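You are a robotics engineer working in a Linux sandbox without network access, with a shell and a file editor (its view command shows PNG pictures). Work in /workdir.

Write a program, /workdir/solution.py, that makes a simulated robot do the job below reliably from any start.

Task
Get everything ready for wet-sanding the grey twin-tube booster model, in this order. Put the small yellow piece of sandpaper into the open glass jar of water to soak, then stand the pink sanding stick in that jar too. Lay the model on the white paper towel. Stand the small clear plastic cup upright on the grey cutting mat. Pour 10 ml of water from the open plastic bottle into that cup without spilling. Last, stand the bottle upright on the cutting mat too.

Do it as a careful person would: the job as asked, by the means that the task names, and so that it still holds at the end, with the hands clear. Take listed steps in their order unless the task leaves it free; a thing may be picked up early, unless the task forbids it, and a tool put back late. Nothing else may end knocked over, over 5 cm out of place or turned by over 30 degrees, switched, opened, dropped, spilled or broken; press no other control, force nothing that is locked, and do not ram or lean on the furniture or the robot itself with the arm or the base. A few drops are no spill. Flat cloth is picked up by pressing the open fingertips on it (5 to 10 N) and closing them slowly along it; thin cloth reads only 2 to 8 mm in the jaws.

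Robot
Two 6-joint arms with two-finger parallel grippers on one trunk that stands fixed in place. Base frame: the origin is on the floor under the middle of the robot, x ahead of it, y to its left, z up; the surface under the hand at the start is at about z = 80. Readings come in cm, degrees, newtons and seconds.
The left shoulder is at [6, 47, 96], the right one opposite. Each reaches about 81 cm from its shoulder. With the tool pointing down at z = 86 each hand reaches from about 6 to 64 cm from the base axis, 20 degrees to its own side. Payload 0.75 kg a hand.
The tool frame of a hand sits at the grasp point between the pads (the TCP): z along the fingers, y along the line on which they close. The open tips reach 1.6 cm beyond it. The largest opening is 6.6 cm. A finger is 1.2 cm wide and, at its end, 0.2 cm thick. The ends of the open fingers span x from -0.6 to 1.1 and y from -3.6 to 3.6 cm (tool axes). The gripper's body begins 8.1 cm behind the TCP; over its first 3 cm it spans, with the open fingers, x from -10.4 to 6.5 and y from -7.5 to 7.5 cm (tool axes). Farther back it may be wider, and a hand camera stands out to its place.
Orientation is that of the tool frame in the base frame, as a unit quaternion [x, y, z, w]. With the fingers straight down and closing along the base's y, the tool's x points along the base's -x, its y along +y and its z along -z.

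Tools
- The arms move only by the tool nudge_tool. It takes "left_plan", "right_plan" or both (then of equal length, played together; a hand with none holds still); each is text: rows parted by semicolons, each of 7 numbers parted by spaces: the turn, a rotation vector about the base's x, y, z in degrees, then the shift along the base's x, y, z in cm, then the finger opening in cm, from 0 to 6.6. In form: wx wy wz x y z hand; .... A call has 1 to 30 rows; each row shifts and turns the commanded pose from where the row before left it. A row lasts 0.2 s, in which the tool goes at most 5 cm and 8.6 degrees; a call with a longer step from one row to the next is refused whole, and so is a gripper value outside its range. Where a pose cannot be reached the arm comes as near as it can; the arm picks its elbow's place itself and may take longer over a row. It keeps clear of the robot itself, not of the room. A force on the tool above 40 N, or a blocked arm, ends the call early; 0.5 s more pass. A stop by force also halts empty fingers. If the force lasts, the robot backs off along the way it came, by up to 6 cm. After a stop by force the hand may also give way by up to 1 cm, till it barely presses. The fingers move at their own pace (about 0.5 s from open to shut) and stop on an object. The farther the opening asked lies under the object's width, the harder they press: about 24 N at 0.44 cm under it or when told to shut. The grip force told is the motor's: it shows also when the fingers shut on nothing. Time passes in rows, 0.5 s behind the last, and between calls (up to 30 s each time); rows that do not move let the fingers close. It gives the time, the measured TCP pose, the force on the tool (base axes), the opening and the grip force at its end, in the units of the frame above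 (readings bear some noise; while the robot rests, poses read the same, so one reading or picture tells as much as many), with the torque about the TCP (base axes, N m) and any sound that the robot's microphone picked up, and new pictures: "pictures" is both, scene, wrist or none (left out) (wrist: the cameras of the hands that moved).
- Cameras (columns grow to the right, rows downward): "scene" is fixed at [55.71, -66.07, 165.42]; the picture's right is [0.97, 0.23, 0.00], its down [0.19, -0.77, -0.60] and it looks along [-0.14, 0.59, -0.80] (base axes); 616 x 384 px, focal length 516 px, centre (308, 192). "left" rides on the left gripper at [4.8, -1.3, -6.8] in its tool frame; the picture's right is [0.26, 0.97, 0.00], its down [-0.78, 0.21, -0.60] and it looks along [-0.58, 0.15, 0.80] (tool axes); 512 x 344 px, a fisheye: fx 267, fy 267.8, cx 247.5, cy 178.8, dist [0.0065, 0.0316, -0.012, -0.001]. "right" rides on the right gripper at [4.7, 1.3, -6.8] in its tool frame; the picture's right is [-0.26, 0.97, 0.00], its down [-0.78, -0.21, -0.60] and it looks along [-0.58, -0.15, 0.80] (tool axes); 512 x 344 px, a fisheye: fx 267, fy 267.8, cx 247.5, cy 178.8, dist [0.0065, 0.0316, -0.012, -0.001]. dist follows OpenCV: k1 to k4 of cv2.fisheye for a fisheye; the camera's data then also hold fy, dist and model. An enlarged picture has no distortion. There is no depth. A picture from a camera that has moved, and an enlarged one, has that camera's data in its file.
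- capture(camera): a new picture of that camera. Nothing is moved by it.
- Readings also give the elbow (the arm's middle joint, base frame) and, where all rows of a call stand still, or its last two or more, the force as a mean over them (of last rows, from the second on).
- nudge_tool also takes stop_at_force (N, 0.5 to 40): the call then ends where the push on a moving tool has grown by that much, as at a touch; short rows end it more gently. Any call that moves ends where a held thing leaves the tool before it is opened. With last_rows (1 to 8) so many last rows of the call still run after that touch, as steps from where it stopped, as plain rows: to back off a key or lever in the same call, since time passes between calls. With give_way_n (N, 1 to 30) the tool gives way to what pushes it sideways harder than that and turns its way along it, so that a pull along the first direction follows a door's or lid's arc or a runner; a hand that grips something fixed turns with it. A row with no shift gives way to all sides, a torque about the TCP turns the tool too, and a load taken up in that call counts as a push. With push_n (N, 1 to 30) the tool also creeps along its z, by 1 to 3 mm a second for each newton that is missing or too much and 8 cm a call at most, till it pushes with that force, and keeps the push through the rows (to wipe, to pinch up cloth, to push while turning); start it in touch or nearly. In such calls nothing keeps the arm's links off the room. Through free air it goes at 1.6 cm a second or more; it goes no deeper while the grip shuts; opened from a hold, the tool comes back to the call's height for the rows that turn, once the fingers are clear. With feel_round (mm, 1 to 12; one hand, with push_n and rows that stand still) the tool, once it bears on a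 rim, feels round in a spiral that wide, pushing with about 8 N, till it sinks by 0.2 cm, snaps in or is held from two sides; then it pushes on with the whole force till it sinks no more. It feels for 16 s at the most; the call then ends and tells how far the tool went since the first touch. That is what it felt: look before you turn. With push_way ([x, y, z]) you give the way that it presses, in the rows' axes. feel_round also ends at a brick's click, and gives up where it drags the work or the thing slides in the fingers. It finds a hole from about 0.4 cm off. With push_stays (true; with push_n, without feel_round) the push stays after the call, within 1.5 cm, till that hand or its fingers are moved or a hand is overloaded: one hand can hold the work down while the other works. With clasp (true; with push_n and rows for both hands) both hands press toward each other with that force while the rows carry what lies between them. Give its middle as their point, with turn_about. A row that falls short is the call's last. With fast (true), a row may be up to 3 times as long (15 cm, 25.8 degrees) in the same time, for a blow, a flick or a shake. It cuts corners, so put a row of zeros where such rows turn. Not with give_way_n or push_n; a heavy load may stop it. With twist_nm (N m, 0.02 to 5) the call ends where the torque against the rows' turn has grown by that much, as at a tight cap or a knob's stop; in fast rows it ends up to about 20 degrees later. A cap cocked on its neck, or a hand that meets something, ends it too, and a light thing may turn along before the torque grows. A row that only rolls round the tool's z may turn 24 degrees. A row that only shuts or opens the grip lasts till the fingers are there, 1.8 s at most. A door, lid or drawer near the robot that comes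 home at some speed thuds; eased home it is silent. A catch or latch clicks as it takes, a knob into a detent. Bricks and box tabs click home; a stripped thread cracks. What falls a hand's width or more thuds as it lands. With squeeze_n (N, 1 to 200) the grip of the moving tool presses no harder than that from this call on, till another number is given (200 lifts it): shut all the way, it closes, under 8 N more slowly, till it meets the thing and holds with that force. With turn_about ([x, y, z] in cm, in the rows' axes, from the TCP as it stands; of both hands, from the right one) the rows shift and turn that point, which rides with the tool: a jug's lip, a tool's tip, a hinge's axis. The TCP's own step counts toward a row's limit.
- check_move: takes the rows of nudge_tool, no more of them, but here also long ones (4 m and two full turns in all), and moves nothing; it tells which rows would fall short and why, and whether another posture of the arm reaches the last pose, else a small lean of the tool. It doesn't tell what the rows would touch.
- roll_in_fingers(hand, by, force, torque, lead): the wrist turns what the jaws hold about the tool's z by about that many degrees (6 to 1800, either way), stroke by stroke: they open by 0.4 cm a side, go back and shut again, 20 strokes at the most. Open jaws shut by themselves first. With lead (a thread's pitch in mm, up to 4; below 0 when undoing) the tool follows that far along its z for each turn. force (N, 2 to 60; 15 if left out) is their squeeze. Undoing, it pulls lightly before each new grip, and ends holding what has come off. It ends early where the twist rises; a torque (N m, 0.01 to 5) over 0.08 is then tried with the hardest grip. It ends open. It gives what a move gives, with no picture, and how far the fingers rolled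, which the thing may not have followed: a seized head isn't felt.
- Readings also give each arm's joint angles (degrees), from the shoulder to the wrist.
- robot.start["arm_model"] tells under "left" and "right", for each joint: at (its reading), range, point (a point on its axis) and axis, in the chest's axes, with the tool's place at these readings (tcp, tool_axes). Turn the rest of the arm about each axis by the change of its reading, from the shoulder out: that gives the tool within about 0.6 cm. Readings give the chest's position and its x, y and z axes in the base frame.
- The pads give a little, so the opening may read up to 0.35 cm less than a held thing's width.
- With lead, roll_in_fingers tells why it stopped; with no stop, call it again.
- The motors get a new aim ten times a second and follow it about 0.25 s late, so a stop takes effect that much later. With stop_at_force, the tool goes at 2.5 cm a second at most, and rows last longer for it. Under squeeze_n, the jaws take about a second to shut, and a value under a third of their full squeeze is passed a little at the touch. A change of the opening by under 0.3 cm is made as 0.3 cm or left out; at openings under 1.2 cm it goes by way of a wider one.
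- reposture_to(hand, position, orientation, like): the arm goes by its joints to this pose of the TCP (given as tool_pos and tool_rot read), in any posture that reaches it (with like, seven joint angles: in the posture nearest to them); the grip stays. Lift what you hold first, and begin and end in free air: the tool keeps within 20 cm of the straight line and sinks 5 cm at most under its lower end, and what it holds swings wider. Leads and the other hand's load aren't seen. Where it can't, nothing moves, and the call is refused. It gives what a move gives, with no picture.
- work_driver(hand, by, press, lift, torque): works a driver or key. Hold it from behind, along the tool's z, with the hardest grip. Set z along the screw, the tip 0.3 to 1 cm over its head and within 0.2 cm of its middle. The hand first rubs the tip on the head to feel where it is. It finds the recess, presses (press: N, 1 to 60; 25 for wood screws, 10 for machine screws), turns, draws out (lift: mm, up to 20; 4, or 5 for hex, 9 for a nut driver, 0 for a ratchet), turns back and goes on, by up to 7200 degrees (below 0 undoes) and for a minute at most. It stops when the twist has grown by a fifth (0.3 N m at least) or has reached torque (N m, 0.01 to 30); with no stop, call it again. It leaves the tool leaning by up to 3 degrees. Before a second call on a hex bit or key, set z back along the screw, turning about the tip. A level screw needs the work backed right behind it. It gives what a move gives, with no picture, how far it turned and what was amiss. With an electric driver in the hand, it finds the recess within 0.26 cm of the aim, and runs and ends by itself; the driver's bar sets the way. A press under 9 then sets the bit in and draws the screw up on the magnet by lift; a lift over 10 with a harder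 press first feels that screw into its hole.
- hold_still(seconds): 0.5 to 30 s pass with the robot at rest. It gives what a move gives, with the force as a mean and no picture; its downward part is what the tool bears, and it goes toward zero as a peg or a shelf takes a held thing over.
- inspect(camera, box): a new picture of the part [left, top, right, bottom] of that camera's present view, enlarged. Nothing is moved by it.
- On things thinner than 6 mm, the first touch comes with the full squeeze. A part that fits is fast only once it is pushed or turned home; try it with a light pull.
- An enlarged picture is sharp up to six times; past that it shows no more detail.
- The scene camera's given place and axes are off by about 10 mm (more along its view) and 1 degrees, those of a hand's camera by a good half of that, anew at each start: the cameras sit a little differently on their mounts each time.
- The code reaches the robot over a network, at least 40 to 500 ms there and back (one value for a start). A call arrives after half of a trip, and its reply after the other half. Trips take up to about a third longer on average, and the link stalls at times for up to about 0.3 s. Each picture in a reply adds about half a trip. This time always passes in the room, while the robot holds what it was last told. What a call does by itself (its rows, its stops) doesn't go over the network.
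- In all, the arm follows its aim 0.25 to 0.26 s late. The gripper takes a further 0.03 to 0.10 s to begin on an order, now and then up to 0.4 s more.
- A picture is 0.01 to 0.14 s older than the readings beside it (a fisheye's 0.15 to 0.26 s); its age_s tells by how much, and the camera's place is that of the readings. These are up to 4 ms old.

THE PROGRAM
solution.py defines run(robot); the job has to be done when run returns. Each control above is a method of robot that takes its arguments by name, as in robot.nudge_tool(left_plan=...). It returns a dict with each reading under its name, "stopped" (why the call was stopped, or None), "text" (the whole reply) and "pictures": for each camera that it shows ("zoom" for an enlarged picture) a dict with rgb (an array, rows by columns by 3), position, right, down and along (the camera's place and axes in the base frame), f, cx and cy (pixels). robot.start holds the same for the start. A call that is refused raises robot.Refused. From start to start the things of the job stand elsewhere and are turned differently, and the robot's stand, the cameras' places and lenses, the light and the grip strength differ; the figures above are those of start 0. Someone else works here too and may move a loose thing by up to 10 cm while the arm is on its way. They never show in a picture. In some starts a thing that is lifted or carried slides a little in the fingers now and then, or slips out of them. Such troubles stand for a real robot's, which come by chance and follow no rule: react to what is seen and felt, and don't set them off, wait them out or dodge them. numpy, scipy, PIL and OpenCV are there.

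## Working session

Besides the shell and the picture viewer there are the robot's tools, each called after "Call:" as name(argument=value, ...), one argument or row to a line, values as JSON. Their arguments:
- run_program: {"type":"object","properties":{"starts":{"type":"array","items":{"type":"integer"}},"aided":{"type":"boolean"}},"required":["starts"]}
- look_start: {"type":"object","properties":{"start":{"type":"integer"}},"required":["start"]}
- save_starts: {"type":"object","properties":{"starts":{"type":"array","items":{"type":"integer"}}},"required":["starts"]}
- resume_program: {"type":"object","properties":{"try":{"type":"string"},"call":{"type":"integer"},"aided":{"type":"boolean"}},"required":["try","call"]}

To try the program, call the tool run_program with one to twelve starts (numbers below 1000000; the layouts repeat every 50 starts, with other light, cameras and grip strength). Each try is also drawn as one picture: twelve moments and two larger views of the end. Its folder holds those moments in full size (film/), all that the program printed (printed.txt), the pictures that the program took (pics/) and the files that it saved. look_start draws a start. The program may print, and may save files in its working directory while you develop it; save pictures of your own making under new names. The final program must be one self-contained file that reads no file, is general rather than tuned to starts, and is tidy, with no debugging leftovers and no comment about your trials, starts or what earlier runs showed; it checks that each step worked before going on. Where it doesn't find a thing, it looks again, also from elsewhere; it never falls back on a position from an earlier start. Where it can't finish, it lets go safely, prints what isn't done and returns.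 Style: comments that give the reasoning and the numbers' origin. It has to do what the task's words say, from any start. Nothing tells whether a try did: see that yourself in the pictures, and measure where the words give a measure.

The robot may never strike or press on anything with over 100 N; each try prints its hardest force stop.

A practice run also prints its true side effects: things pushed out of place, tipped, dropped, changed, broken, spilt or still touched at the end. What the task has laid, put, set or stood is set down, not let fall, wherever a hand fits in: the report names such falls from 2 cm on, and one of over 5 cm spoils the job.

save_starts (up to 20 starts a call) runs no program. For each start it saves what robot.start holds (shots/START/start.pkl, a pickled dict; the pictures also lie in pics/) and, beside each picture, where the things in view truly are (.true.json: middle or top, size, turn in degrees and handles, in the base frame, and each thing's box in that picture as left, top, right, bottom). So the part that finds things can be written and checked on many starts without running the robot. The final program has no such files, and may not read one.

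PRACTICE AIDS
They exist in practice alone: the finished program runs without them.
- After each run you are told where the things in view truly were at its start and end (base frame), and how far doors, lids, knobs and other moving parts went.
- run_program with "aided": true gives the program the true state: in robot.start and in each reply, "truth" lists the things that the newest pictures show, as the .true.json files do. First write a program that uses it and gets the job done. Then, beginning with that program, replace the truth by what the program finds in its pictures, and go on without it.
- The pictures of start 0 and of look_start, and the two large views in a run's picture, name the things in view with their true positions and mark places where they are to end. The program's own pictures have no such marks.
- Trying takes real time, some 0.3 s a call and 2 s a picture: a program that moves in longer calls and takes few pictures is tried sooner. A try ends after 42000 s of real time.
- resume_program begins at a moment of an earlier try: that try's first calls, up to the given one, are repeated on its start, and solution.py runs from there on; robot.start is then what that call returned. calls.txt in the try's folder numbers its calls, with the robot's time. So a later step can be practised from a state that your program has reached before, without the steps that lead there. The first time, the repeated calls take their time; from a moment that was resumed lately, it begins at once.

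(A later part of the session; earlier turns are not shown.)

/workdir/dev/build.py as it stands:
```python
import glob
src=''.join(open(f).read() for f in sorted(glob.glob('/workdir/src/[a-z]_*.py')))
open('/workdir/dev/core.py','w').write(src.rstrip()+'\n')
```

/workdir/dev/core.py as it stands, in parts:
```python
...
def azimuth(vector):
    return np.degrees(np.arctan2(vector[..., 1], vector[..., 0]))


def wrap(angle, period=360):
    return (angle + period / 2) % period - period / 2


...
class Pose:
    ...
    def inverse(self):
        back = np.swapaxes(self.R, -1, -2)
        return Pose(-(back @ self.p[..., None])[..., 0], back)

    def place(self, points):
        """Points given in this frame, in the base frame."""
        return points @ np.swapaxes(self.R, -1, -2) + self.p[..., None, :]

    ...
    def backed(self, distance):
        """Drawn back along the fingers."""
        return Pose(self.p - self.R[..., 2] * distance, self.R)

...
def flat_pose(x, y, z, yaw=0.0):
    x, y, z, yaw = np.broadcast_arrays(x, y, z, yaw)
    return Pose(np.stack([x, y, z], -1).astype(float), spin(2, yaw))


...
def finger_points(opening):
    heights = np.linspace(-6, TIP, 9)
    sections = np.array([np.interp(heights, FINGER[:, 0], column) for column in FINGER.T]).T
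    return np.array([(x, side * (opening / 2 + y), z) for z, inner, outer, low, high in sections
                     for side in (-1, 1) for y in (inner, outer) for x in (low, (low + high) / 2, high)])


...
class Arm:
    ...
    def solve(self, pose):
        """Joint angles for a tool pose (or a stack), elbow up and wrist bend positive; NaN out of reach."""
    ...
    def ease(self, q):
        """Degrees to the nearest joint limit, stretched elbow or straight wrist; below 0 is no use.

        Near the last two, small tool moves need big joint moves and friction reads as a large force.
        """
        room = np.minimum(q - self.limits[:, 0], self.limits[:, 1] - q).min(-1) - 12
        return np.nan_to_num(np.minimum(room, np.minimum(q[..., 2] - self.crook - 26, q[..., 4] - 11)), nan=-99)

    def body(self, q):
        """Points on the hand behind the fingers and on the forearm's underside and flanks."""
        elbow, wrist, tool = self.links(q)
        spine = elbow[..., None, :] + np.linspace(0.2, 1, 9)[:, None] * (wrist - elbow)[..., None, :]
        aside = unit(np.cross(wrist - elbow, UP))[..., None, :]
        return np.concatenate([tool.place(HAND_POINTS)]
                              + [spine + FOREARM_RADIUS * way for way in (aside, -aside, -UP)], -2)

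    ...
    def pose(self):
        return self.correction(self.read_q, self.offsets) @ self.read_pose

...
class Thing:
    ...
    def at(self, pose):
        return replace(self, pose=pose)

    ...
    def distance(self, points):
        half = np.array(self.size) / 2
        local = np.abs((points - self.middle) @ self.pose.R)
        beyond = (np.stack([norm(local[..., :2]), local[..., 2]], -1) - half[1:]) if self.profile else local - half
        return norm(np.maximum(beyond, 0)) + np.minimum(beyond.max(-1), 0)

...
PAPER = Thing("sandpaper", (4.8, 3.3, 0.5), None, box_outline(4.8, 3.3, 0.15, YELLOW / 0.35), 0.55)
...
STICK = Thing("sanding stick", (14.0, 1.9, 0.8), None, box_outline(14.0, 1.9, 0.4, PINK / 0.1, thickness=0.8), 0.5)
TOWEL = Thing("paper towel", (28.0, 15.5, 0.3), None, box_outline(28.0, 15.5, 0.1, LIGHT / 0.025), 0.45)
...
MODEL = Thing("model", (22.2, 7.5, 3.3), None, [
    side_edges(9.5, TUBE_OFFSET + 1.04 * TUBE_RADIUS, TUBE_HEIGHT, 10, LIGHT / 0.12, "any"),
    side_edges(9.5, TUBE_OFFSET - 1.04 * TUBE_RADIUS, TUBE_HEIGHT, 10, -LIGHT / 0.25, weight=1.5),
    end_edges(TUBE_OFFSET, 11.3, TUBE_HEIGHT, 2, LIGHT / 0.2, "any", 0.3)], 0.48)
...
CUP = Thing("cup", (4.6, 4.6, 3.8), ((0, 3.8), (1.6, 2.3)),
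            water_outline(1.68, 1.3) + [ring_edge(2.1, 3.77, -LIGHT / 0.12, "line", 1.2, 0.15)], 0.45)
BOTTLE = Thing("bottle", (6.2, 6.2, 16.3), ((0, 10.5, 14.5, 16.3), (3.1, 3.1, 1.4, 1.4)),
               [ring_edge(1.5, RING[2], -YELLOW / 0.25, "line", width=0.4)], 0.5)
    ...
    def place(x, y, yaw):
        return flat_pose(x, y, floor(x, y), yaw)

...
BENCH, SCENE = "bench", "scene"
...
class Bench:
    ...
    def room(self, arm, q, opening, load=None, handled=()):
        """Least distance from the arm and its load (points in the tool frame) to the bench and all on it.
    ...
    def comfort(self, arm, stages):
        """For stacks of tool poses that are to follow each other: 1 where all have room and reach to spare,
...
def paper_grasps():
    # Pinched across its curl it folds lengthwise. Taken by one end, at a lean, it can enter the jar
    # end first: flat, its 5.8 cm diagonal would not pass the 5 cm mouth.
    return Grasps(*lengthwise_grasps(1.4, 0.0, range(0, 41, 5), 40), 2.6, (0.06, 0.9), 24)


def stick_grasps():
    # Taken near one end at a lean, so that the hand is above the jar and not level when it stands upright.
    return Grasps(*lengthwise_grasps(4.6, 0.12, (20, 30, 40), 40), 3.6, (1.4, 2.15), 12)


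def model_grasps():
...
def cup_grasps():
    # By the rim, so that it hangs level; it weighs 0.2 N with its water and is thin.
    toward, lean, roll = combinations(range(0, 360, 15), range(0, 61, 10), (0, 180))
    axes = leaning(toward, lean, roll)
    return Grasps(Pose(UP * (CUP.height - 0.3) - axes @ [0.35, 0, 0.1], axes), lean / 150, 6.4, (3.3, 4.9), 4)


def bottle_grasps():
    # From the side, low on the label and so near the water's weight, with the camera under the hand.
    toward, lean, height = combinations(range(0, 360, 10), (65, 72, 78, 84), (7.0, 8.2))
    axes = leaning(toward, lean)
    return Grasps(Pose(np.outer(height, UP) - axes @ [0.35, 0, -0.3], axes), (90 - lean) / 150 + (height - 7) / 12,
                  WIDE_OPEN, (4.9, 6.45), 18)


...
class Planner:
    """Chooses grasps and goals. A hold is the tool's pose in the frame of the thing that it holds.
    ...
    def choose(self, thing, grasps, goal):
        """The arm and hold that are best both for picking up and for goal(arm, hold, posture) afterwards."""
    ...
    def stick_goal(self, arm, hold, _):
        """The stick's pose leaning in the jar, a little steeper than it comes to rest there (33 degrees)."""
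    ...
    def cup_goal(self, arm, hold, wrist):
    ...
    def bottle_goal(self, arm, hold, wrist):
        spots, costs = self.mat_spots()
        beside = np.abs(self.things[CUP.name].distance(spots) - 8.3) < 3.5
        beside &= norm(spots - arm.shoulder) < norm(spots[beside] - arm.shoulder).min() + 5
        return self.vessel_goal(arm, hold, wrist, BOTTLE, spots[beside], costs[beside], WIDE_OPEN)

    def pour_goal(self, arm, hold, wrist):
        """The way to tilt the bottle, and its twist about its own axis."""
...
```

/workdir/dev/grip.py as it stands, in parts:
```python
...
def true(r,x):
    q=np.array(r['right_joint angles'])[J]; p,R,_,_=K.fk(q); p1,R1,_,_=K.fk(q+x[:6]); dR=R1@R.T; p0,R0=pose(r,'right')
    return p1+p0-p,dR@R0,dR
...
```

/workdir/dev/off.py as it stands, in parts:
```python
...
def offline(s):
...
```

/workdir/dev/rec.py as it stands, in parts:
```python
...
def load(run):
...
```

View /workdir/start0/pics/000_scene.png

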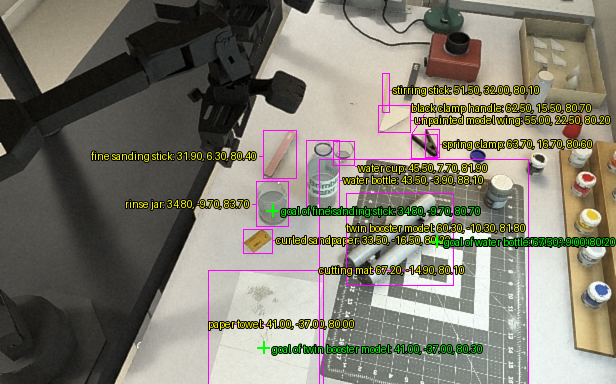

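```bash
cd /workdir && python3 dev/build.py && cat > dev/t3.py <<'EOF'
from off import *
import time,sys
lean=lambda P:int(np.degrees(np.arccos(-P.R[2,2])).round())
def pick(P,kind,gr,goal):
    b=P.bench; t=b.things[kind.name]; t0=time.process_time()
    a,h=P.choose(t,gr,goal); g=t.pose@h; q=a.solve(g)
    c=b.comfort(a,[(g[None].backed(k),gr.opening,None,[t.name,BENCH]) for k in (0,3,6,10)])[0]
    G,w=goal(a,h,q); x=''
    if kind is BOTTLE:
        (tw,tt),w2=P.pour_goal(a,h,q); x=f'pour {tw:.0f} {wrap(tt+azimuth(h.R[:,2])):.0f} w{w2:.1f}'
    if kind is PAPER: del b.things[kind.name]
    else: b.things[kind.name]=kind.at(G)
    return f'{kind.name[:5]} {a.side[0]} {lean(g):2d} c{c:.1f} w{w:.1f} {(G.p-b.mat.p)[:2].round() if kind in (CUP,BOTTLE) else ""}{x} {time.process_time()-t0:.0f}s| '
for s in eval(sys.argv[1]):
    b=offline(s); P=Planner(b); b.things[TOWEL.name]=b.towel; o=''
    for k,gr,goal in ((PAPER,paper_grasps(),P.paper_goal),(STICK,stick_grasps(),P.stick_goal),(MODEL,model_grasps(),P.model_goal),(CUP,cup_grasps(),P.cup_goal),(BOTTLE,bottle_grasps(),P.pour_and_stand)):
        try: o+=pick(P,k,gr,goal)
        except (Trouble,KeyError) as e: o+='!!'+str(e)+' | '
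    print(s,o,flush=True)
EOF
cd dev && (OMP_NUM_THREADS=1 python3 t3.py 'range(0,18)' > t3a.txt 2>&1 & OMP_NUM_THREADS=1 python3 t3.py 'range(18,35)' > t3b.txt 2>&1; wait; cat t3a.txt t3b.txt)
```

```text
0 sandp r 25 c0.3 w0.4  1s| sandi l 40 c1.0 w0.6  0s| model r 30 c0.8 w1.0  0s| cup l 40 c1.0 w0.8 [-12.  18.] 3s| bottl l 78 c1.0 w0.6 [-4. 18.]pour 240 45 w0.6 4s| 
1 sandp r 40 c0.5 w0.6  1s| !!no hand can get at the sanding stick | model r 30 c1.0 w1.0  0s| cup r 20 c1.0 w-0.7 [-13.  15.] 1s| bottl r 72 c1.0 w0.5 [-12.   7.]pour 320 45 w0.5 5s| 
Traceback (most recent call last):
  File "/workdir/dev/t3.py", line 17, in <module>
    try: o+=pick(P,k,gr,goal)
            ~~~~^^^^^^^^^^^^^
  File "/workdir/dev/t3.py", line 6, in pick
    a,h=P.choose(t,gr,goal); g=t.pose@h; q=a.solve(g)
        ~~~~~~~~^^^^^^^^^^^
  File "/workdir/dev/core.py", line 1193, in choose
    worth = min(worth, goal(arm, grasps.poses[k], arm.solve(poses[k]))[1] - grasps.cost[k])
                       ~~~~^^^^^^^^^^^^^^^^^^^^^^^^^^^^^^^^^^^^^^^^^^^
  File "/workdir/dev/core.py", line 1299, in pour_and_stand
    goal, worth = self.bottle_goal(arm, hold, wrist)
                  ~~~~~~~~~~~~~~~~^^^^^^^^^^^^^^^^^^
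  File "/workdir/dev/core.py", line 1282, in bottle_goal
    beside &= norm(spots - arm.shoulder) < norm(spots[beside] - arm.shoulder).min() + 5
                                           ~~~~~~~~~~~~~~~~~~~~~~~~~~~~~~~~~~~~~~^^
ValueError: zero-size array to reduction operation minimum which has no identity
18 sandp r 25 c0.3 w0.4  2s| sandi r 20 c0.5 w0.7  0s| model r 40 c0.8 w0.9  0s| cup l 40 c1.0 w0.9 [-12.  18.] 1s| bottl l 78 c1.0 w0.6 [-4. 18.]pour 240 45 w0.6 3s| 
19 sandp r 25 c0.3 w0.4  2s| sandi l 40 c0.6 w0.6  0s| model r 30 c0.8 w1.0  0s| cup r 40 c1.0 w-0.5 [-12.  15.] 1s| bottl r 84 c0.5 w0.4 [-12.   3.]pour 10 60 w0.4 6s| 
20 sandp r 25 c0.3 w0.4  2s| !!no hand can get at the sanding stick | model r 30 c0.8 w1.0  0s| cup l 40 c1.0 w0.9 [-12.  18.] 2s| bottl l 78 c1.0 w0.6 [-4. 18.]pour 240 45 w0.6 6s| 
21 sandp r 25 c0.3 w0.4  2s| !!no hand can get at the sanding stick | model r 30 c0.8 w1.0  0s| cup l 40 c1.0 w0.9 [-12.  18.] 1s| bottl l 78 c1.0 w0.6 [-4. 18.]pour 240 45 w0.6 4s| 
22 sandp r 40 c0.8 w0.6  1s| sandi r 20 c0.7 w0.9  0s| model r 30 c0.2 w1.0  0s| cup r 30 c1.0 w-0.9 [-13.  15.] 0s| bottl r 78 c1.0 w-0.0 [-12.   7.]pour 330 45 w-0.0 2s| 
23 sandp r 40 c0.5 w0.6  1s| sandi r 40 c0.0 w0.8  0s| model r 30 c1.0 w1.0  0s| cup l 40 c1.0 w0.2 [-13.  19.] 1s| bottl r 78 c0.8 w0.6 [-12.  11.]pour 120 -45 w0.6 5s| 
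24 sandp r 25 c0.3 w0.4  2s| sandi r 20 c1.0 w0.9  0s| model r 30 c0.8 w1.0  0s| cup r 40 c0.6 w0.3 [-13.  16.] 1s| bottl l 78 c1.0 w0.0 [-7. 19.]pour 240 45 w0.0 4s| 
25 sandp r 25 c0.5 w0.4  1s| sandi r 30 c0.2 w0.7  0s| model r 40 c0.2 w0.9  0s| cup l 30 c1.0 w1.0 [-12.  18.] 1s| bottl l 72 c1.0 w0.5 [-12.   7.]pour 240 45 w0.5 9s| 
26 sandp r 40 c0.8 w0.6  1s| sandi r 20 c1.0 w0.9  0s| model r 30 c0.3 w1.0  0s| cup r 50 c0.4 w-0.1 [-13.  18.] 0s| bottl r 72 c1.0 w0.1 [-10.   5.]pour 110 -45 w0.1 1s| 
27 sandp r 25 c0.3 w0.4  1s| sandi r 20 c0.4 w0.6  0s| model r 30 c0.8 w1.0  0s| cup l 30 c1.0 w0.1 [-12.  19.] 1s| bottl l 72 c1.0 w0.5 [-4. 19.]pour 240 45 w0.5 5s| 
28 sandp r 40 c0.5 w0.6  1s| sandi r 20 c1.0 w0.9  0s| model r 30 c0.9 w1.0  0s| cup r 20 c1.0 w-0.7 [-13.  15.] 1s| bottl r 72 c1.0 w0.5 [-12.   7.]pour 320 45 w0.5 4s| 
29 sandp r 40 c0.8 w0.6  1s| sandi r 30 c0.8 w1.0  0s| model r 40 c0.7 w0.9  0s| cup r 30 c1.0 w-0.9 [-13.  15.] 0s| !!no hand can get at the bottle | 
30 sandp r 25 c0.5 w0.4  1s| sandi r 40 c1.0 w0.8  0s| model r 40 c0.2 w0.9  0s| !!no hand can get at the cup | bottl l 72 c1.0 w0.1 [-13.  13.]pour 290 60 w0.4 5s| 
31 sandp r 40 c0.8 w0.6  1s| sandi r 40 c1.0 w0.8  0s| model r 40 c0.7 w0.9  0s| cup l 50 c0.5 w-0.4 [-13.  19.] 0s| !!no hand can get at the bottle | 
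32 sandp r 25 c0.3 w0.4  3s| sandi r 20 c0.9 w0.9  0s| model r 30 c0.8 w1.0  0s| cup l 20 c1.0 w-0.2 [-13.  19.] 1s| bottl l 78 c1.0 w0.5 [-5. 18.]pour 350 -60 w0.5 8s| 
33 sandp r 25 c0.3 w0.4  2s| sandi r 20 c0.3 w0.9  0s| model r 30 c0.8 w1.0  0s| cup l 40 c1.0 w0.9 [-12.  18.] 2s| bottl l 72 c1.0 w0.5 [-12.  10.]pour 30 -45 w0.5 5s| 
34 sandp r 40 c0.8 w0.6  1s| sandi r 20 c1.0 w0.8  0s| model r 40 c0.7 w0.9  0s| cup r 60 c0.0 w-0.2 [-13.  19.] 0s| bottl r 72 c1.0 w-0.1 [-12.   7.]pour 120 -60 w-0.1 2s| 
```

```bash
cd /workdir/dev && cat > t4.py <<'EOF'
from off import *
for s in range(35):
    b=offline(s)
    print(s,'mat',b.mat.p[:2],' '.join(f'{n[:5]}({t.pose.p[0]:.0f},{t.pose.p[1]:.0f}'+(f',{azimuth(t.pose.R[:,0]):.0f})' if t.turning else ')') for n,t in b.things.items()))
EOF
python3 t4.py; cat > t5.py <<'EOF'
from off import *
import sys
for s in (1,20,21):
    b=offline(s); P=Planner(b); del b.things[PAPER.name]; t=b.things[STICK.name]; gr=stick_grasps(); poses=t.pose@gr.poses
    for a in b.arms:
        print(s,a.side)
        for k in range(len(gr.cost)):
            q=a.solve(poses[k]); qs=np.array([a.solve(poses[k].backed(d)) for d in (0,3,6,10)])
            if np.isnan(qs).any(): continue
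            print('  ',k,'ease',a.ease(qs),'room',b.room(a,qs,3.6,None,[STICK.name,BENCH]),'goal %.2f'%P.stick_goal(a,gr.poses[k],q)[1])
EOF
python3 t5.py
```

```text
0 mat [ 67.2 -14.9] sandp(34,-16,-124) sandi(32,6,-98) model(60,-10,-126) jar(35,-10) cup(46,8) bottl(44,-4)
1 mat [ 67.2 -19.9] sandp(34,-22,-124) sandi(27,0,-149) model(60,-15,-126) jar(45,-24) cup(39,-5) bottl(35,11)
2 mat [ 67.2 -14.9] sandp(34,-16,-124) sandi(23,-13,67) model(60,-10,-126) jar(44,-3) cup(34,3) bottl(46,13)
3 mat [ 67.2 -15. ] sandp(34,-16,-124) sandi(29,7,-133) model(60,-10,-126) jar(42,-14) cup(46,-3) bottl(38,22)
4 mat [ 67.2 -19.9] sandp(34,-22,-124) sandi(32,2,-96) model(60,-15,-126) jar(45,-14) cup(43,1) bottl(44,12)
5 mat [ 67.2 -14.9] sandp(34,-16,-124) sandi(28,7,102) model(60,-10,-126) jar(43,-18) cup(42,-3) bottl(46,19)
6 mat [ 67.2 -19.9] sandp(34,-22,-124) sandi(26,-10,147) model(60,-15,-126) jar(42,-20) cup(46,8) bottl(42,-5)
7 mat [ 67.2 -20. ] sandp(34,-22,-124) sandi(24,2,-127) model(60,-15,-126) jar(35,-14) cup(34,5) bottl(42,4)
8 mat [ 67.2 -14.9] sandp(34,-16,-124) sandi(30,8,-3) model(60,-10,-126) jar(45,-13) cup(36,-1) bottl(45,13)
9 mat [ 67.2 -15. ] sandp(34,-16,-124) sandi(32,3,91) model(60,-10,-126) jar(45,-18) cup(45,-2) bottl(45,18)
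10 mat [ 67.2 -15. ] sandp(34,-16,-124) sandi(26,6,-94) model(60,-10,-126) jar(32,-8) cup(40,2) bottl(41,22)
11 mat [ 67.2 -20. ] sandp(34,-22,-124) sandi(25,-10,89) model(60,-15,-126) jar(42,-20) cup(34,-12) bottl(38,-3)
12 mat [ 67.2 -15. ] sandp(34,-16,-124) sandi(31,3,164) model(60,-10,-126) jar(28,-9) cup(42,-8) bottl(45,14)
13 mat [ 72.2 -20. ] sandp(38,-22,-124) sandi(30,-2,-120) model(65,-15,-126) jar(40,-10) cup(41,-0) bottl(48,15)
14 mat [ 67.2 -14.9] sandp(34,-16,-124) sandi(26,8,140) model(60,-10,-126) jar(38,-6) cup(47,8) bottl(46,16)
15 mat [ 67.2 -14.9] sandp(34,-16,-124) sandi(25,-16,59) model(60,-10,-126) jar(41,-13) cup(41,1) bottl(27,6)
16 mat [ 67.2 -14.9] sandp(34,-16,-124) sandi(25,-6,140) model(60,-10,-126) jar(42,-7) cup(47,12) bottl(39,18)
17 mat [ 67.2 -14.9] sandp(34,-16,-124) sandi(34,-11,-11) model(60,-10,-126) jar(37,3) cup(46,4) bottl(42,20)
18 mat [ 67.2 -15. ] sandp(34,-16,-124) sandi(28,-8,-163) model(60,-10,-126) jar(46,-9) cup(40,2) bottl(38,16)
19 mat [ 67.2 -14.9] sandp(34,-16,-124) sandi(25,10,89) model(60,-10,-126) jar(34,-3) cup(42,-13) bottl(43,-0)
20 mat [ 67.2 -15. ] sandp(34,-16,-124) sandi(27,6,-143) model(60,-10,-126) jar(30,-7) cup(40,-3) bottl(30,19)
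21 mat [ 67.2 -14.9] sandp(34,-16,-124) sandi(27,5,-22) model(60,-10,-126) jar(40,-12) cup(43,-2) bottl(38,15)
22 mat [ 72.2 -20. ] sandp(38,-22,-124) sandi(30,-15,-119) model(65,-15,-126) jar(50,-22) cup(45,-8) bottl(40,7)
23 mat [ 67.2 -20. ] sandp(34,-22,-124) sandi(27,-7,-77) model(60,-15,-126) jar(35,-10) cup(38,-3) bottl(27,10)
24 mat [ 67.2 -14.9] sandp(34,-16,-124) sandi(29,1,5) model(60,-10,-126) jar(40,-14) cup(46,1) bottl(40,10)
25 mat [ 67.2 -10. ] sandp(34,-12,-124) sandi(28,7,145) model(60,-5,-126) jar(44,-7) cup(41,4) bottl(44,26)
26 mat [ 72.2 -19.9] sandp(38,-22,-124) sandi(34,-10,53) model(65,-15,-126) jar(47,-17) cup(50,-4) bottl(45,6)
27 mat [ 67.2 -15. ] sandp(34,-16,-124) sandi(25,11,82) model(60,-10,-126) jar(46,-6) cup(32,-6) bottl(38,3)
28 mat [ 67.2 -20. ] sandp(34,-22,-124) sandi(26,-12,52) model(60,-15,-126) jar(45,-21) cup(39,-8) bottl(34,11)
29 mat [ 72.2 -20. ] sandp(38,-22,-124) sandi(34,-15,15) model(65,-15,-126) jar(46,-24) cup(44,-5) bottl(42,18)
30 mat [ 67.2 -10. ] sandp(34,-12,-124) sandi(28,12,114) model(60,-5,-126) jar(44,-8) cup(46,3) bottl(45,13)
31 mat [ 72.2 -20. ] sandp(38,-22,-124) sandi(30,-16,82) model(65,-15,-126) jar(40,-13) cup(43,-4) bottl(46,16)
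32 mat [ 67.2 -14.9] sandp(34,-16,-124) sandi(30,-2,-147) model(60,-10,-126) jar(43,-9) cup(47,13) bottl(28,13)
33 mat [ 67.2 -14.9] sandp(34,-16,-124) sandi(28,1,-12) model(60,-10,-126) jar(28,-6) cup(44,-1) bottl(39,24)
34 mat [ 72.2 -20. ] sandp(38,-22,-124) sandi(31,-2,3) model(65,-15,-126) jar(44,-13) cup(43,-3) bottl(40,4)
1 left
   0 ease [16.09 18.39 20.29 22.13] room [-1.77 -2.46 -2.49 -1.82] goal -9.00
   1 ease [15.67 17.97 19.86 21.7 ] room [-2.73 -2.83 -2.56 -2.03] goal -9.00
   2 ease [13.79 15.71 17.22 18.52] room [-2.58 -2.84 -2.76 -1.97] goal -9.00
   3 ease [13.16 15.08 16.59 17.87] room [-2.84 -2.77 -2.79 -2.03] goal -9.00
   4 ease [10.53 11.94 12.91 13.46] room [-2.65 -2.69 -2.8  -2.03] goal -9.00
   5 ease [ 9.72 11.11 12.09 12.61] room [-2.59 -2.85 -2.52 -1.87] goal -9.00
   6 ease [11.03 12.58 13.63 14.06] room [0.12 1.3  2.59 6.12] goal -9.00
   7 ease [10.26 11.79 12.8  13.15] room [-0.22  1.2   2.59  6.12] goal -9.00
   8 ease [7.05 7.85 8.03 6.16] room [-0.34  0.73  1.93  5.38] goal -9.00
   9 ease [6.08 6.84 6.95 4.56] room [-0.71  0.65  1.93  5.38] goal -9.00
   10 ease [ 2.11  1.91  0.81 -8.18] room [-0.72  0.17  1.32  4.38] goal -9.00
   11 ease [  0.93   0.67  -0.57 -11.38] room [-1.42  0.07  1.32  4.38] goal -9.00
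1 right
   6 ease [27.66 31.09 34.86 40.34] room [0.12 1.3  2.59 6.12] goal 0.92
   7 ease [26.88 30.36 34.17 39.71] room [-0.22  1.2   2.59  6.12] goal 0.92
   8 ease [21.23 24.17 27.53 32.65] room [-0.34  0.73  1.93  5.38] goal 0.95
   9 ease [20.75 23.69 27.07 32.22] room [-0.71  0.65  1.93  5.38] goal 0.95
   10 ease [20.95 23.22 25.95 30.36] room [-0.72  0.17  1.32  4.38] goal 0.97
   11 ease [20.95 23.17 25.87 30.25] room [-1.42  0.07  1.32  4.38] goal 0.97
20 left
   0 ease [25.86 28.7  31.18 33.85] room [-2.43 -2.43 -2.21  0.55] goal 0.85
   1 ease [25.47 28.31 30.79 33.45] room [-2.43 -2.44 -2.31  0.3 ] goal 0.84
   2 ease [23.67 26.16 28.28 30.48] room [-2.44 -2.42 -2.38  0.4 ] goal 0.83
   3 ease [23.05 25.54 27.66 29.86] room [-2.43 -2.4  -2.43  0.22] goal 0.82
   4 ease [20.45 22.45 24.08 25.63] room [-2.43 -2.24 -2.36  0.7 ] goal 0.50
   5 ease [19.64 21.64 23.26 24.81] room [-2.27 -2.42 -1.98  0.44] goal 0.74
   6 ease [19.51 21.43 22.91 24.13] room [-0.04  0.98  2.48  6.12] goal 0.85
   7 ease [18.71 20.61 22.07 23.25] room [-0.22  0.93  2.48  6.12] goal 0.84
   8 ease [15.46 16.66 17.39 17.47] room [-0.47  0.43  1.92  5.38] goal 0.83
   9 ease [14.48 15.66 16.36 16.39] room [-0.73  0.39  1.92  5.38] goal 0.82
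   10 ease [10.6  10.97 10.77  9.38] room [-0.99 -0.    1.32  4.38] goal 0.50
   11 ease [9.47 9.81 9.57 8.08] room [-1.42 -0.04  1.32  4.38] goal 0.74
20 right
   6 ease [22.29 26.42 30.32 35.09] room [-0.04  0.98  2.48  6.12] goal 0.83
   7 ease [22.94 27.11 31.04 33.69] room [-0.22  0.93  2.48  6.12] goal 0.83
   8 ease [22.84 25.29 28.13 32.5 ] room [-0.47  0.43  1.92  5.38] goal 0.86
   9 ease [22.14 24.6  27.46 31.88] room [-0.73  0.39  1.92  5.38] goal 0.86
   10 ease [19.32 21.27 23.6  27.37] room [-0.99 -0.    1.32  4.38] goal 0.90
   11 ease [19.13 21.06 23.37 27.12] room [-1.42 -0.04  1.32  4.38] goal 0.90
21 left
   0 ease [26.73 30.65 34.9  40.99] room [0.24 1.31 2.55 6.12] goal -9.00
   1 ease [26.18 30.13 34.42 40.57] room [-0.2   1.2   2.55  6.12] goal 0.31
   2 ease [23.55 26.95 30.82 36.59] room [-0.25  0.71  1.92  5.38] goal -9.00
   3 ease [23.27 26.67 30.54 36.35] room [-0.66  0.65  1.92  5.38] goal 0.56
   4 ease [25.91 28.64 31.89 37.04] room [-0.66  0.17  1.32  4.38] goal 0.54
   5 ease [25.97 28.66 31.88 36.99] room [-1.42  0.07  1.32  4.38] goal 0.63
21 right
   0 ease [ 3.44  4.77  5.43 -2.27] room [0.24 1.31 2.55 6.12] goal 0.80
   1 ease [ 2.8   4.1   4.71 -3.42] room [-0.2   1.2   2.55  6.12] goal 0.80
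   2 ease [ -0.     0.6    0.01 -13.7 ] room [-0.25  0.71  1.92  5.38] goal 0.83
   3 ease [ -0.89  -0.34  -1.3  -16.69] room [-0.66  0.65  1.92  5.38] goal 0.83
   6 ease [ 3.07  4.33  4.89 -3.8 ] room [2.98 2.98 3.01 4.  ] goal 0.80
   7 ease [ 2.4   3.63  4.13 -5.11] room [2.92 2.98 2.99 3.98] goal 0.80
   8 ease [ -0.53  -0.05  -1.69 -18.33] room [1.34 3.   3.29 4.61] goal 0.83
```

```bash
cd /workdir/dev && cat > t5.py <<'EOF'
from off import *
def why(b,a,q,opening,load,handled):
    tool=a.tool(q); front,back=tool.place(finger_points(opening)),a.body(q)
    if load is not None: front=np.concatenate([front,tool.place(load)],-2)
    both=np.concatenate([front,back],-2); g={}
    g['bench']=(back if BENCH in handled else both)[...,2].min(-1)-TABLE-CLUTTER+1
    for n,t in list(b.things.items())+[('stand',STAND),('base',ARM_BASE.at(flat_pose(*a.shoulder[:2],TABLE)))]:
        pts=back if n in handled else both; d=t.distance(pts); g[n]=d.min(); g[n+'@']=tool.inverse().place(pts[d.argmin()][None])[0]
    n=min((k for k in g if k[-1]!='@'),key=g.get)
    return n,round(float(g[n]),2),g.get(n+'@')
if __name__=='__main__':
  for s in (1,20,21):
    b=offline(s); P=Planner(b); del b.things[PAPER.name]; t=b.things[STICK.name]; gr=stick_grasps(); poses=t.pose@gr.poses; a=b.left
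    for k in range(12): print(s,k,poses.p[k],why(b,a,a.solve(poses[k]),3.6,None,[STICK.name,BENCH]))
EOF
python3 t5.py
```

```text
1 0 [30.87  2.56 81.9 ] ('bottle', -1.77, array([  3.  ,  -5.62, -10.8 ]))
1 1 [31.51  2.95 81.62] ('bottle', -2.73, array([ -3.3 ,   5.62, -10.8 ]))
1 2 [31.13  2.72 81.91] ('bottle', -2.58, array([ 3.  , -5.62, -8.9 ]))
1 3 [31.73  3.08 81.51] ('bottle', -2.84, array([ -1.72,   5.63, -10.8 ]))
1 4 [31.4   2.88 81.86] ('bottle', -2.65, array([ -0.15,  -5.63, -10.8 ]))
1 5 [31.92  3.2  81.35] ('bottle', -2.59, array([-3.3 ,  5.62, -7.  ]))
1 6 [23.33 -1.96 81.9 ] ('stand', 0.12, array([ 1.77,  3.58, -2.2 ]))
1 7 [22.69 -2.35 81.62] ('stand', -0.22, array([-1.48, -3.58, -2.2 ]))
1 8 [23.07 -2.12 81.91] ('stand', -0.34, array([ 1.77,  3.58, -2.2 ]))
1 9 [22.47 -2.48 81.51] ('stand', -0.71, array([-1.48, -3.58, -2.2 ]))
1 10 [22.8  -2.28 81.86] ('stand', -0.72, array([ 1.77,  3.58, -2.2 ]))
1 11 [22.28 -2.6  81.35] ('stand', -1.42, array([-11.2,  -2.4,  -9.5]))
20 0 [30.11  8.55 81.9 ] ('bottle', -2.43, array([  3. ,  -7.5, -10.8]))
20 1 [30.71  9.   81.62] ('bottle', -2.43, array([-3.3,  7.5, -7. ]))
20 2 [30.36  8.73 81.91] ('bottle', -2.44, array([ 3. , -7.5, -7. ]))
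20 3 [30.91  9.15 81.51] ('bottle', -2.43, array([ -0.15,   7.5 , -10.8 ]))
20 4 [30.61  8.92 81.86] ('bottle', -2.43, array([ -1.72,  -7.5 , -10.8 ]))
20 5 [31.1   9.29 81.35] ('bottle', -2.27, array([  3. ,   7.5, -10.8]))
20 6 [23.09  3.25 81.9 ] ('stand', -0.04, array([ 1.77,  3.58, -2.2 ]))
20 7 [22.49  2.8  81.62] ('stand', -0.22, array([-1.48, -3.58, -2.2 ]))
20 8 [22.84  3.07 81.91] ('stand', -0.47, array([ 1.77,  3.58, -2.2 ]))
20 9 [22.29  2.65 81.51] ('stand', -0.73, array([-1.48, -3.58, -2.2 ]))
20 10 [22.59  2.88 81.86] ('stand', -0.99, array([ 1.77,  3.58, -2.2 ]))
20 11 [22.1   2.51 81.35] ('stand', -1.42, array([-11.2,  -2.4,  -9.5]))
21 0 [23.12  6.25 81.9 ] ('stand', 0.24, array([ 1.77, -3.58, -2.2 ]))
21 1 [22.43  6.53 81.62] ('stand', -0.2, array([-1.48,  3.58, -2.2 ]))
21 2 [22.84  6.36 81.91] ('stand', -0.25, array([ 1.77, -3.58, -2.2 ]))
21 3 [22.19  6.62 81.51] ('stand', -0.66, array([-1.48,  3.58, -2.2 ]))
21 4 [22.55  6.48 81.86] ('stand', -0.66, array([ 1.77, -3.58, -2.2 ]))
21 5 [21.98  6.71 81.35] ('stand', -1.42, array([-11.2,  -2.4,  -9.5]))
21 6 [31.28  2.95 81.9 ] ('bottle', 2.98, array([ -1.72,  -7.5 , -10.8 ]))
21 7 [31.97  2.67 81.62] ('cup', 2.92, array([-11.2,  -0.8,  -9.5]))
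21 8 [31.56  2.84 81.91] ('cup', 1.34, array([ 6.5 , -0.87, -7.  ]))
21 9 [32.21  2.58 81.51] ('cup', 0.71, array([-11.2,   0.8,  -9.5]))
21 10 [31.85  2.72 81.86] ('bench', nan, None)
21 11 [32.42  2.49 81.35] ('bench', nan, None)
```

```bash
cd /workdir/dev && cat > t6.py <<'EOF'
from off import *; from t5 import why
import sys,collections
def pick(P,kind,gr,goal):
    b=P.bench; t=b.things[kind.name]; a,h=P.choose(t,gr,goal); q=a.solve(t.pose@h); G,w=goal(a,h,q); b.things[kind.name]=kind.at(G); print(kind.name,a.side,G.p,w)
for s in (29,31):
    b=offline(s); P=Planner(b); b.things[TOWEL.name]=b.towel; del b.things[PAPER.name]
    print(s,b.left.lengths,b.left.limits.T)
    for k,gr,goal in ((STICK,stick_grasps(),P.stick_goal),(MODEL,model_grasps(),P.model_goal),(CUP,cup_grasps(),P.cup_goal)): pick(P,k,gr,goal)
    t=b.things['bottle']; gr=bottle_grasps(); poses=t.pose@gr.poses
    for a in b.arms:
        c=b.comfort(a,[(poses.backed(back),gr.opening,None,[t.name,BENCH]) for back in (0,3,6,10)])
        ks=np.flatnonzero(c>0); print(a.side,len(ks))
        for k in ks[::max(1,len(ks)//14)]:
            q=a.solve(poses[k]); print('  az %.0f lean %.0f c %.2f'%(azimuth(poses.R[k,:,2]),np.degrees(np.arccos(-poses.R[k,2,2])),c[k]),q,'stand %.2f pour %.2f'%(P.bottle_goal(a,gr.poses[k],q)[1],P.pour_goal(a,gr.poses[k],q)[1]))
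EOF
python3 t6.py
```

```text
29 [30.59 30.   19.97] [[-175. -104.    2. -175. -105. -175.]
 [ 175.   70.  178.  175.  126.  175.]]
sanding stick right [ 46.59 -25.11  86.88] 0.9522542485937369
model right [ 46.  -42.1  80.1] 0.852178606534221
cup right [58.95 -5.4  80.2 ] -0.9155912612977545
left 111
  az -131 lean 65 c 0.68 [-17.7   44.96  80.47 -56.44  92.7  131.48] stand -9.00 pour -9.00
  az -121 lean 65 c 0.68 [-16.51  39.01  89.63 -61.74  85.02 130.62] stand -9.00 pour -9.00
  az -111 lean 65 c 0.68 [-15.85  36.23  98.34 -68.36  76.19 133.06] stand -9.00 pour -9.00
  az -111 lean 84 c 1.00 [-13.46  43.44  96.87 -80.38  90.16 140.72] stand -9.00 pour -9.00
  az -101 lean 84 c 0.55 [-13.25  41.47 105.43 -88.6   83.75 146.71] stand -9.00 pour -9.00
  az -91 lean 78 c 1.00 [-14.44  32.94 114.58 -94.82  72.69 146.84] stand -9.00 pour -9.00
  az -81 lean 78 c 0.86 [ -16.21   31.95  121.65 -107.6    68.19  154.33] stand -9.00 pour -9.00
  az -71 lean 72 c 0.93 [ -20.08   23.84  127.9  -117.35   56.21  153.75] stand -9.00 pour -9.00
  az -21 lean 65 c 0.40 [ -48.81   17.25  133.04  139.01   40.15 -158.98] stand -9.00 pour -9.00
  az -1 lean 65 c 0.68 [ -57.12   21.84  123.92  103.44   50.68 -142.86] stand -9.00 pour -9.00
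  az 9 lean 65 c 0.68 [ -59.47   25.02  117.6    90.52   57.47 -137.94] stand -9.00 pour -9.00
  az 19 lean 65 c 0.68 [ -60.75   30.36  110.44   80.94   64.57 -136.47] stand -9.00 pour -9.00
  az 19 lean 84 c 1.00 [ -63.43   37.8   110.23   93.24   80.9  -147.9 ] stand -9.00 pour -9.00
  az 29 lean 84 c 0.55 [ -63.63   43.23  101.11   84.36   86.66 -144.32] stand -9.00 pour -9.00
  az 39 lean 78 c 1.00 [ -62.63   42.58   93.01   73.36   89.39 -136.73] stand -9.00 pour -9.00
  az 49 lean 78 c 0.49 [ -61.51   48.65   82.95   67.31   96.79 -135.14] stand -9.00 pour -9.00
right 0
31 [30.59 30.   19.97] [[-175. -104.    2. -175. -105. -175.]
 [ 175.   70.  178.  175.  126.  175.]]
sanding stick right [ 40.56 -14.38  86.88] 0.8412923041117175
model right [ 46.  -42.1  80.1] 0.852178606534221
cup left [58.95 -0.6  80.2 ] -0.35447306429545195
left 105
  az -66 lean 65 c 0.68 [ -24.19   26.28  118.91 -117.41   42.89  146.01] stand -9.00 pour -9.00
  az -56 lean 65 c 0.68 [ -28.35   22.33  122.95 -134.91   36.43  153.57] stand -9.00 pour -9.00
  az -16 lean 72 c 0.53 [ -49.51   25.85  123.44  134.94   47.88 -157.66] stand -9.00 pour -9.00
  az -6 lean 84 c 0.17 [ -54.68   34.29  119.12  125.89   67.21 -158.62] stand -9.00 pour 0.07
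  az 4 lean 84 c 0.55 [ -57.72   38.87  112.05  112.4    71.31 -153.14] stand -9.00 pour 0.05
  az 14 lean 78 c 1.00 [ -59.11   37.17  104.94   95.89   70.21 -141.35] stand -9.00 pour -0.15
  az 24 lean 78 c 0.99 [ -60.     42.82   95.85   86.44   77.07 -137.64] stand -9.00 pour -0.02
  az 34 lean 72 c 1.00 [ -59.39   43.1    86.76   73.95   81.09 -129.14] stand -9.00 pour -9.00
  az 44 lean 72 c 0.64 [ -58.86   49.62   76.05   68.01   89.53 -127.62] stand -9.00 pour -9.00
  az -126 lean 65 c 0.53 [-18.19  48.89  69.82 -59.72  92.3  123.31] stand -9.00 pour -9.00
  az -116 lean 78 c 0.70 [-15.72  48.93  79.36 -74.26  90.47 129.44] stand -9.00 pour -0.20
  az -106 lean 78 c 0.99 [-15.35  45.64  89.56 -81.03  81.97 134.64] stand -9.00 pour -0.04
  az -96 lean 72 c 1.00 [-16.42  37.08  99.34 -84.6   69.98 133.81] stand -9.00 pour -9.00
  az -86 lean 72 c 1.00 [-17.64  34.99 107.37 -95.75  62.68 140.29] stand -9.00 pour -9.00
  az -76 lean 65 c 0.68 [ -21.01   27.13  113.39 -100.13   48.94  136.32] stand -9.00 pour -9.00
right 0
```

```bash
cd /workdir && python3 -c "
import json
d=json.load(open('shots/0/pics/000_scene.true.json'))
for k,v in d.items():
    if k!='things': print(k,v)
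for t in d['things']:
    print({k:v for k,v in t.items() if k!='box'})
" | cut -c1-330
```

```text
time_s 0.0
{'name': 'curled sandpaper', 'centre': [33.5, -16.5, 80.2], 'corners': [[36.2, -15.4, 80.0], [33.5, -13.6, 80.0], [30.8, -17.6, 80.0], [33.6, -19.4, 80.0]], 'top_z': 80.5, 'own_corners': [[33.5, -13.6, 80.0], [30.8, -17.6, 80.0], [33.6, -19.4, 80.0], [36.2, -15.4, 80.0]], 'lies_open': 1.0}
{'name': 'rinse jar', 'centre': [34.8, -9.7, 83.7], 'size': [6.0, 6.0, 7.4], 'yaw': -178.0, 'tilt': 0, 'foot_top_z': [80.0, 87.4]}
{'name': 'fine sanding stick', 'centre': [31.9, 6.3, 80.4], 'size': [14.0, 1.9, 0.8], 'yaw': -98.0, 'tilt': 0, 'foot_top_z': [80.0, 80.8]}
{'name': 'twin booster model', 'centre': [60.3, -10.3, 81.8], 'size': [22.2, 7.5, 3.3], 'yaw': -126.0, 'tilt': 0, 'foot_top_z': [80.2, 83.5]}
{'name': 'paper towel', 'centre': [41.0, -37.0, 80.0], 'corners': [[49.6, -50.5, 80.0], [47.9, -22.6, 80.3], [32.4, -23.5, 80.3], [34.1, -51.4, 80.1]], 'top_z': 80.3, 'own_corners': [[32.4, -23.5, 80.3], [34.1, -51.4, 80.1], [49.6, -50.5, 80.0], [47.9, -22.6, 80.3]], 'lies_open': 1.0}
{'name': 'water cup', 'centre': [45.5, 7.7, 81.9], 'size': [4.5, 4.4, 3.8], 'yaw': 168.0, 'tilt': 0, 'foot_top_z': [80.0, 83.8]}
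{'name': 'cutting mat', 'top': [67.5, -9.0, 80.2], 'size': [30.0, 30.0], 'yaw': -90.0}
{'name': 'water bottle', 'centre': [43.5, -3.9, 88.1], 'size': [6.2, 6.2, 16.3], 'yaw': 44.0, 'tilt': 0, 'foot_top_z': [80.0, 96.3]}
{'name': 'unpainted model wing', 'centre': [55.0, 22.5, 80.2], 'size': [9.0, 5.6, 0.4], 'yaw': -95.0, 'tilt': 0, 'foot_top_z': [80.0, 80.4]}
{'name': 'stirring stick', 'centre': [51.5, 32.0, 80.1], 'size': [14.0, 0.6, 0.2], 'yaw': -87.0, 'tilt': 0, 'foot_top_z': [80.0, 80.2]}
{'name': 'black clamp handle', 'centre': [62.5, 15.5, 80.7], 'moves': 'turns', 'axis': [0.0, 0.0, -1.0], 'pivot': [63.5, 15.7, 80.6], 'now': -0.0, 'shut_open': [0.0, 40.0]}
{'name': 'cutting mat', 'centre': [67.2, -14.9, 80.1], 'size': [48.4, 33.1, 0.2], 'yaw': -90.0, 'tilt': 0, 'foot_top_z': [80.0, 80.2]}
{'name': 'spring clamp', 'centre': [63.7, 16.7, 80.6], 'size': [7.4, 2.8, 1.3], 'yaw': -52.0, 'tilt': 0, 'foot_top_z': [80.0, 81.3]}
```

```bash
cd /workdir/dev && cat > t7.py <<'EOF'
from off import *; from t5 import why
import sys,collections
def pick(P,kind,gr,goal):
    b=P.bench; t=b.things[kind.name]; a,h=P.choose(t,gr,goal); q=a.solve(t.pose@h); G,w=goal(a,h,q); b.things[kind.name]=kind.at(G); print(kind.name,a.side,G.p,G.R[:,0],w)
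for s in (30,):
    b=offline(s); P=Planner(b); b.things[TOWEL.name]=b.towel; del b.things[PAPER.name]
    for k,gr,goal in ((STICK,stick_grasps(),P.stick_goal),(MODEL,model_grasps(),P.model_goal)): pick(P,k,gr,goal)
    t=b.things['cup']; gr=cup_grasps(); poses=t.pose@gr.poses
    for a in b.arms:
        c=b.comfort(a,[(poses.backed(back),gr.opening,None,[t.name,BENCH]) for back in (0,3,6,10)])
        ks=np.flatnonzero(c>0); print(a.side,len(ks))
        for k in ks[::max(1,len(ks)//14)]:
            q=a.solve(poses[k]); print('  az %.0f lean %.0f c %.2f'%(azimuth(poses.R[k,:,2]),np.degrees(np.arccos(-poses.R[k,2,2])),c[k]),q,'goal %.2f'%(P.cup_goal(a,gr.poses[k],q)[1]))
        q=a.solve(poses); ok=a.ease(q)>0
        print(collections.Counter(why(b,a,x,6.4,None,[t.name,BENCH])[0] for x in q[ok]))
EOF
python3 t7.py
```

```text
sanding stick right [44.03 -9.27 87.21] [ 0.07  0.4  -0.91] 0.7905912800135316
model right [ 41.  -32.1  80.1] [ 0.06 -1.    0.  ] 0.8521786065342288
left 11
  az -2 lean 50 c 0.03 [ -60.58   43.66   80.68   64.96   46.18 -102.44] goal -9.00
  az -2 lean 50 c 0.12 [-61.02  43.89  81.46  65.73  46.09  76.07] goal -9.00
  az -2 lean 60 c 0.59 [ -62.64   45.37   83.92   81.11   49.82 -118.01] goal -9.00
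  az 13 lean 30 c 0.28 [-57.43  49.44  60.6   31.92  63.    96.52] goal -9.00
  az 13 lean 40 c 0.47 [-59.72  49.26  64.26  44.43  61.26 -93.13] goal -9.00
  az 13 lean 40 c 0.44 [-60.27  49.35  65.02  44.73  61.01  85.78] goal -9.00
  az 13 lean 50 c 0.42 [ -62.3    50.23   67.47   57.13   61.91 -103.89] goal -9.00
  az 13 lean 50 c 0.12 [-62.77  50.58  67.94  57.4   61.81  75.09] goal -9.00
  az 13 lean 60 c 0.36 [ -64.45   52.42   69.23   68.86   65.01 -113.54] goal -9.00
  az 28 lean 30 c 0.06 [-57.39  56.35  46.38  30.81  76.7  -92.5 ] goal -9.00
  az 28 lean 30 c 0.12 [-57.99  56.46  46.85  30.86  76.5   86.68] goal -9.00
Counter({'bottle': 100, 'jar': 9, 'bench': 5})
right 15
  az -2 lean 50 c 0.03 [ 64.22  56.45  54.93 -55.27  58.53  92.55] goal -9.00
  az -2 lean 50 c 0.12 [ 64.64  56.54  55.86 -55.77  58.28 -86.21] goal -9.00
  az -2 lean 60 c 0.05 [ 66.17  57.54  58.64 -69.12  59.36 104.48] goal -9.00
  az 13 lean 30 c 0.28 [  58.29   52.67   54.28  -26.08   53.92 -122.74] goal -9.00
  az 13 lean 40 c 0.47 [ 60.    50.23  62.33 -41.08  45.68  70.75] goal -9.00
  az 13 lean 40 c 0.44 [  60.41   49.85   64.01  -42.05   44.96 -107.64] goal -9.00
  az 13 lean 50 c 0.42 [ 62.    49.16  69.61 -60.92  41.42  89.91] goal -9.00
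  az 13 lean 50 c 0.12 [ 62.37  49.17  70.76 -62.07  41.14 -88.31] goal -9.00
  az 13 lean 60 c 0.36 [ 63.72  49.91  74.42 -81.21  42.71 109.55] goal -9.00
  az 28 lean 20 c 0.13 [54.27 56.74 42.82 -9.81 62.71 29.42] goal -9.00
  az 28 lean 20 c 0.31 [  54.57   54.93   46.82  -10.11   60.6  -149.83] goal -9.00
  az 28 lean 30 c 0.24 [ 55.75  49.7   59.36 -19.05  45.49  38.1 ] goal -9.00
  az 28 lean 30 c 0.12 [  56.04   48.75   61.92  -19.76   44.07 -140.77] goal -9.00
  az 43 lean 20 c 0.30 [52.66 54.98 46.27 -3.84 59.07 11.06] goal -9.00
  az 43 lean 30 c 0.29 [53.23 47.79 63.05 -7.97 39.82 15.02] goal -9.00
Counter({'jar': 43, 'bottle': 9, 'bench': 7, 'sanding stick': 2})
```

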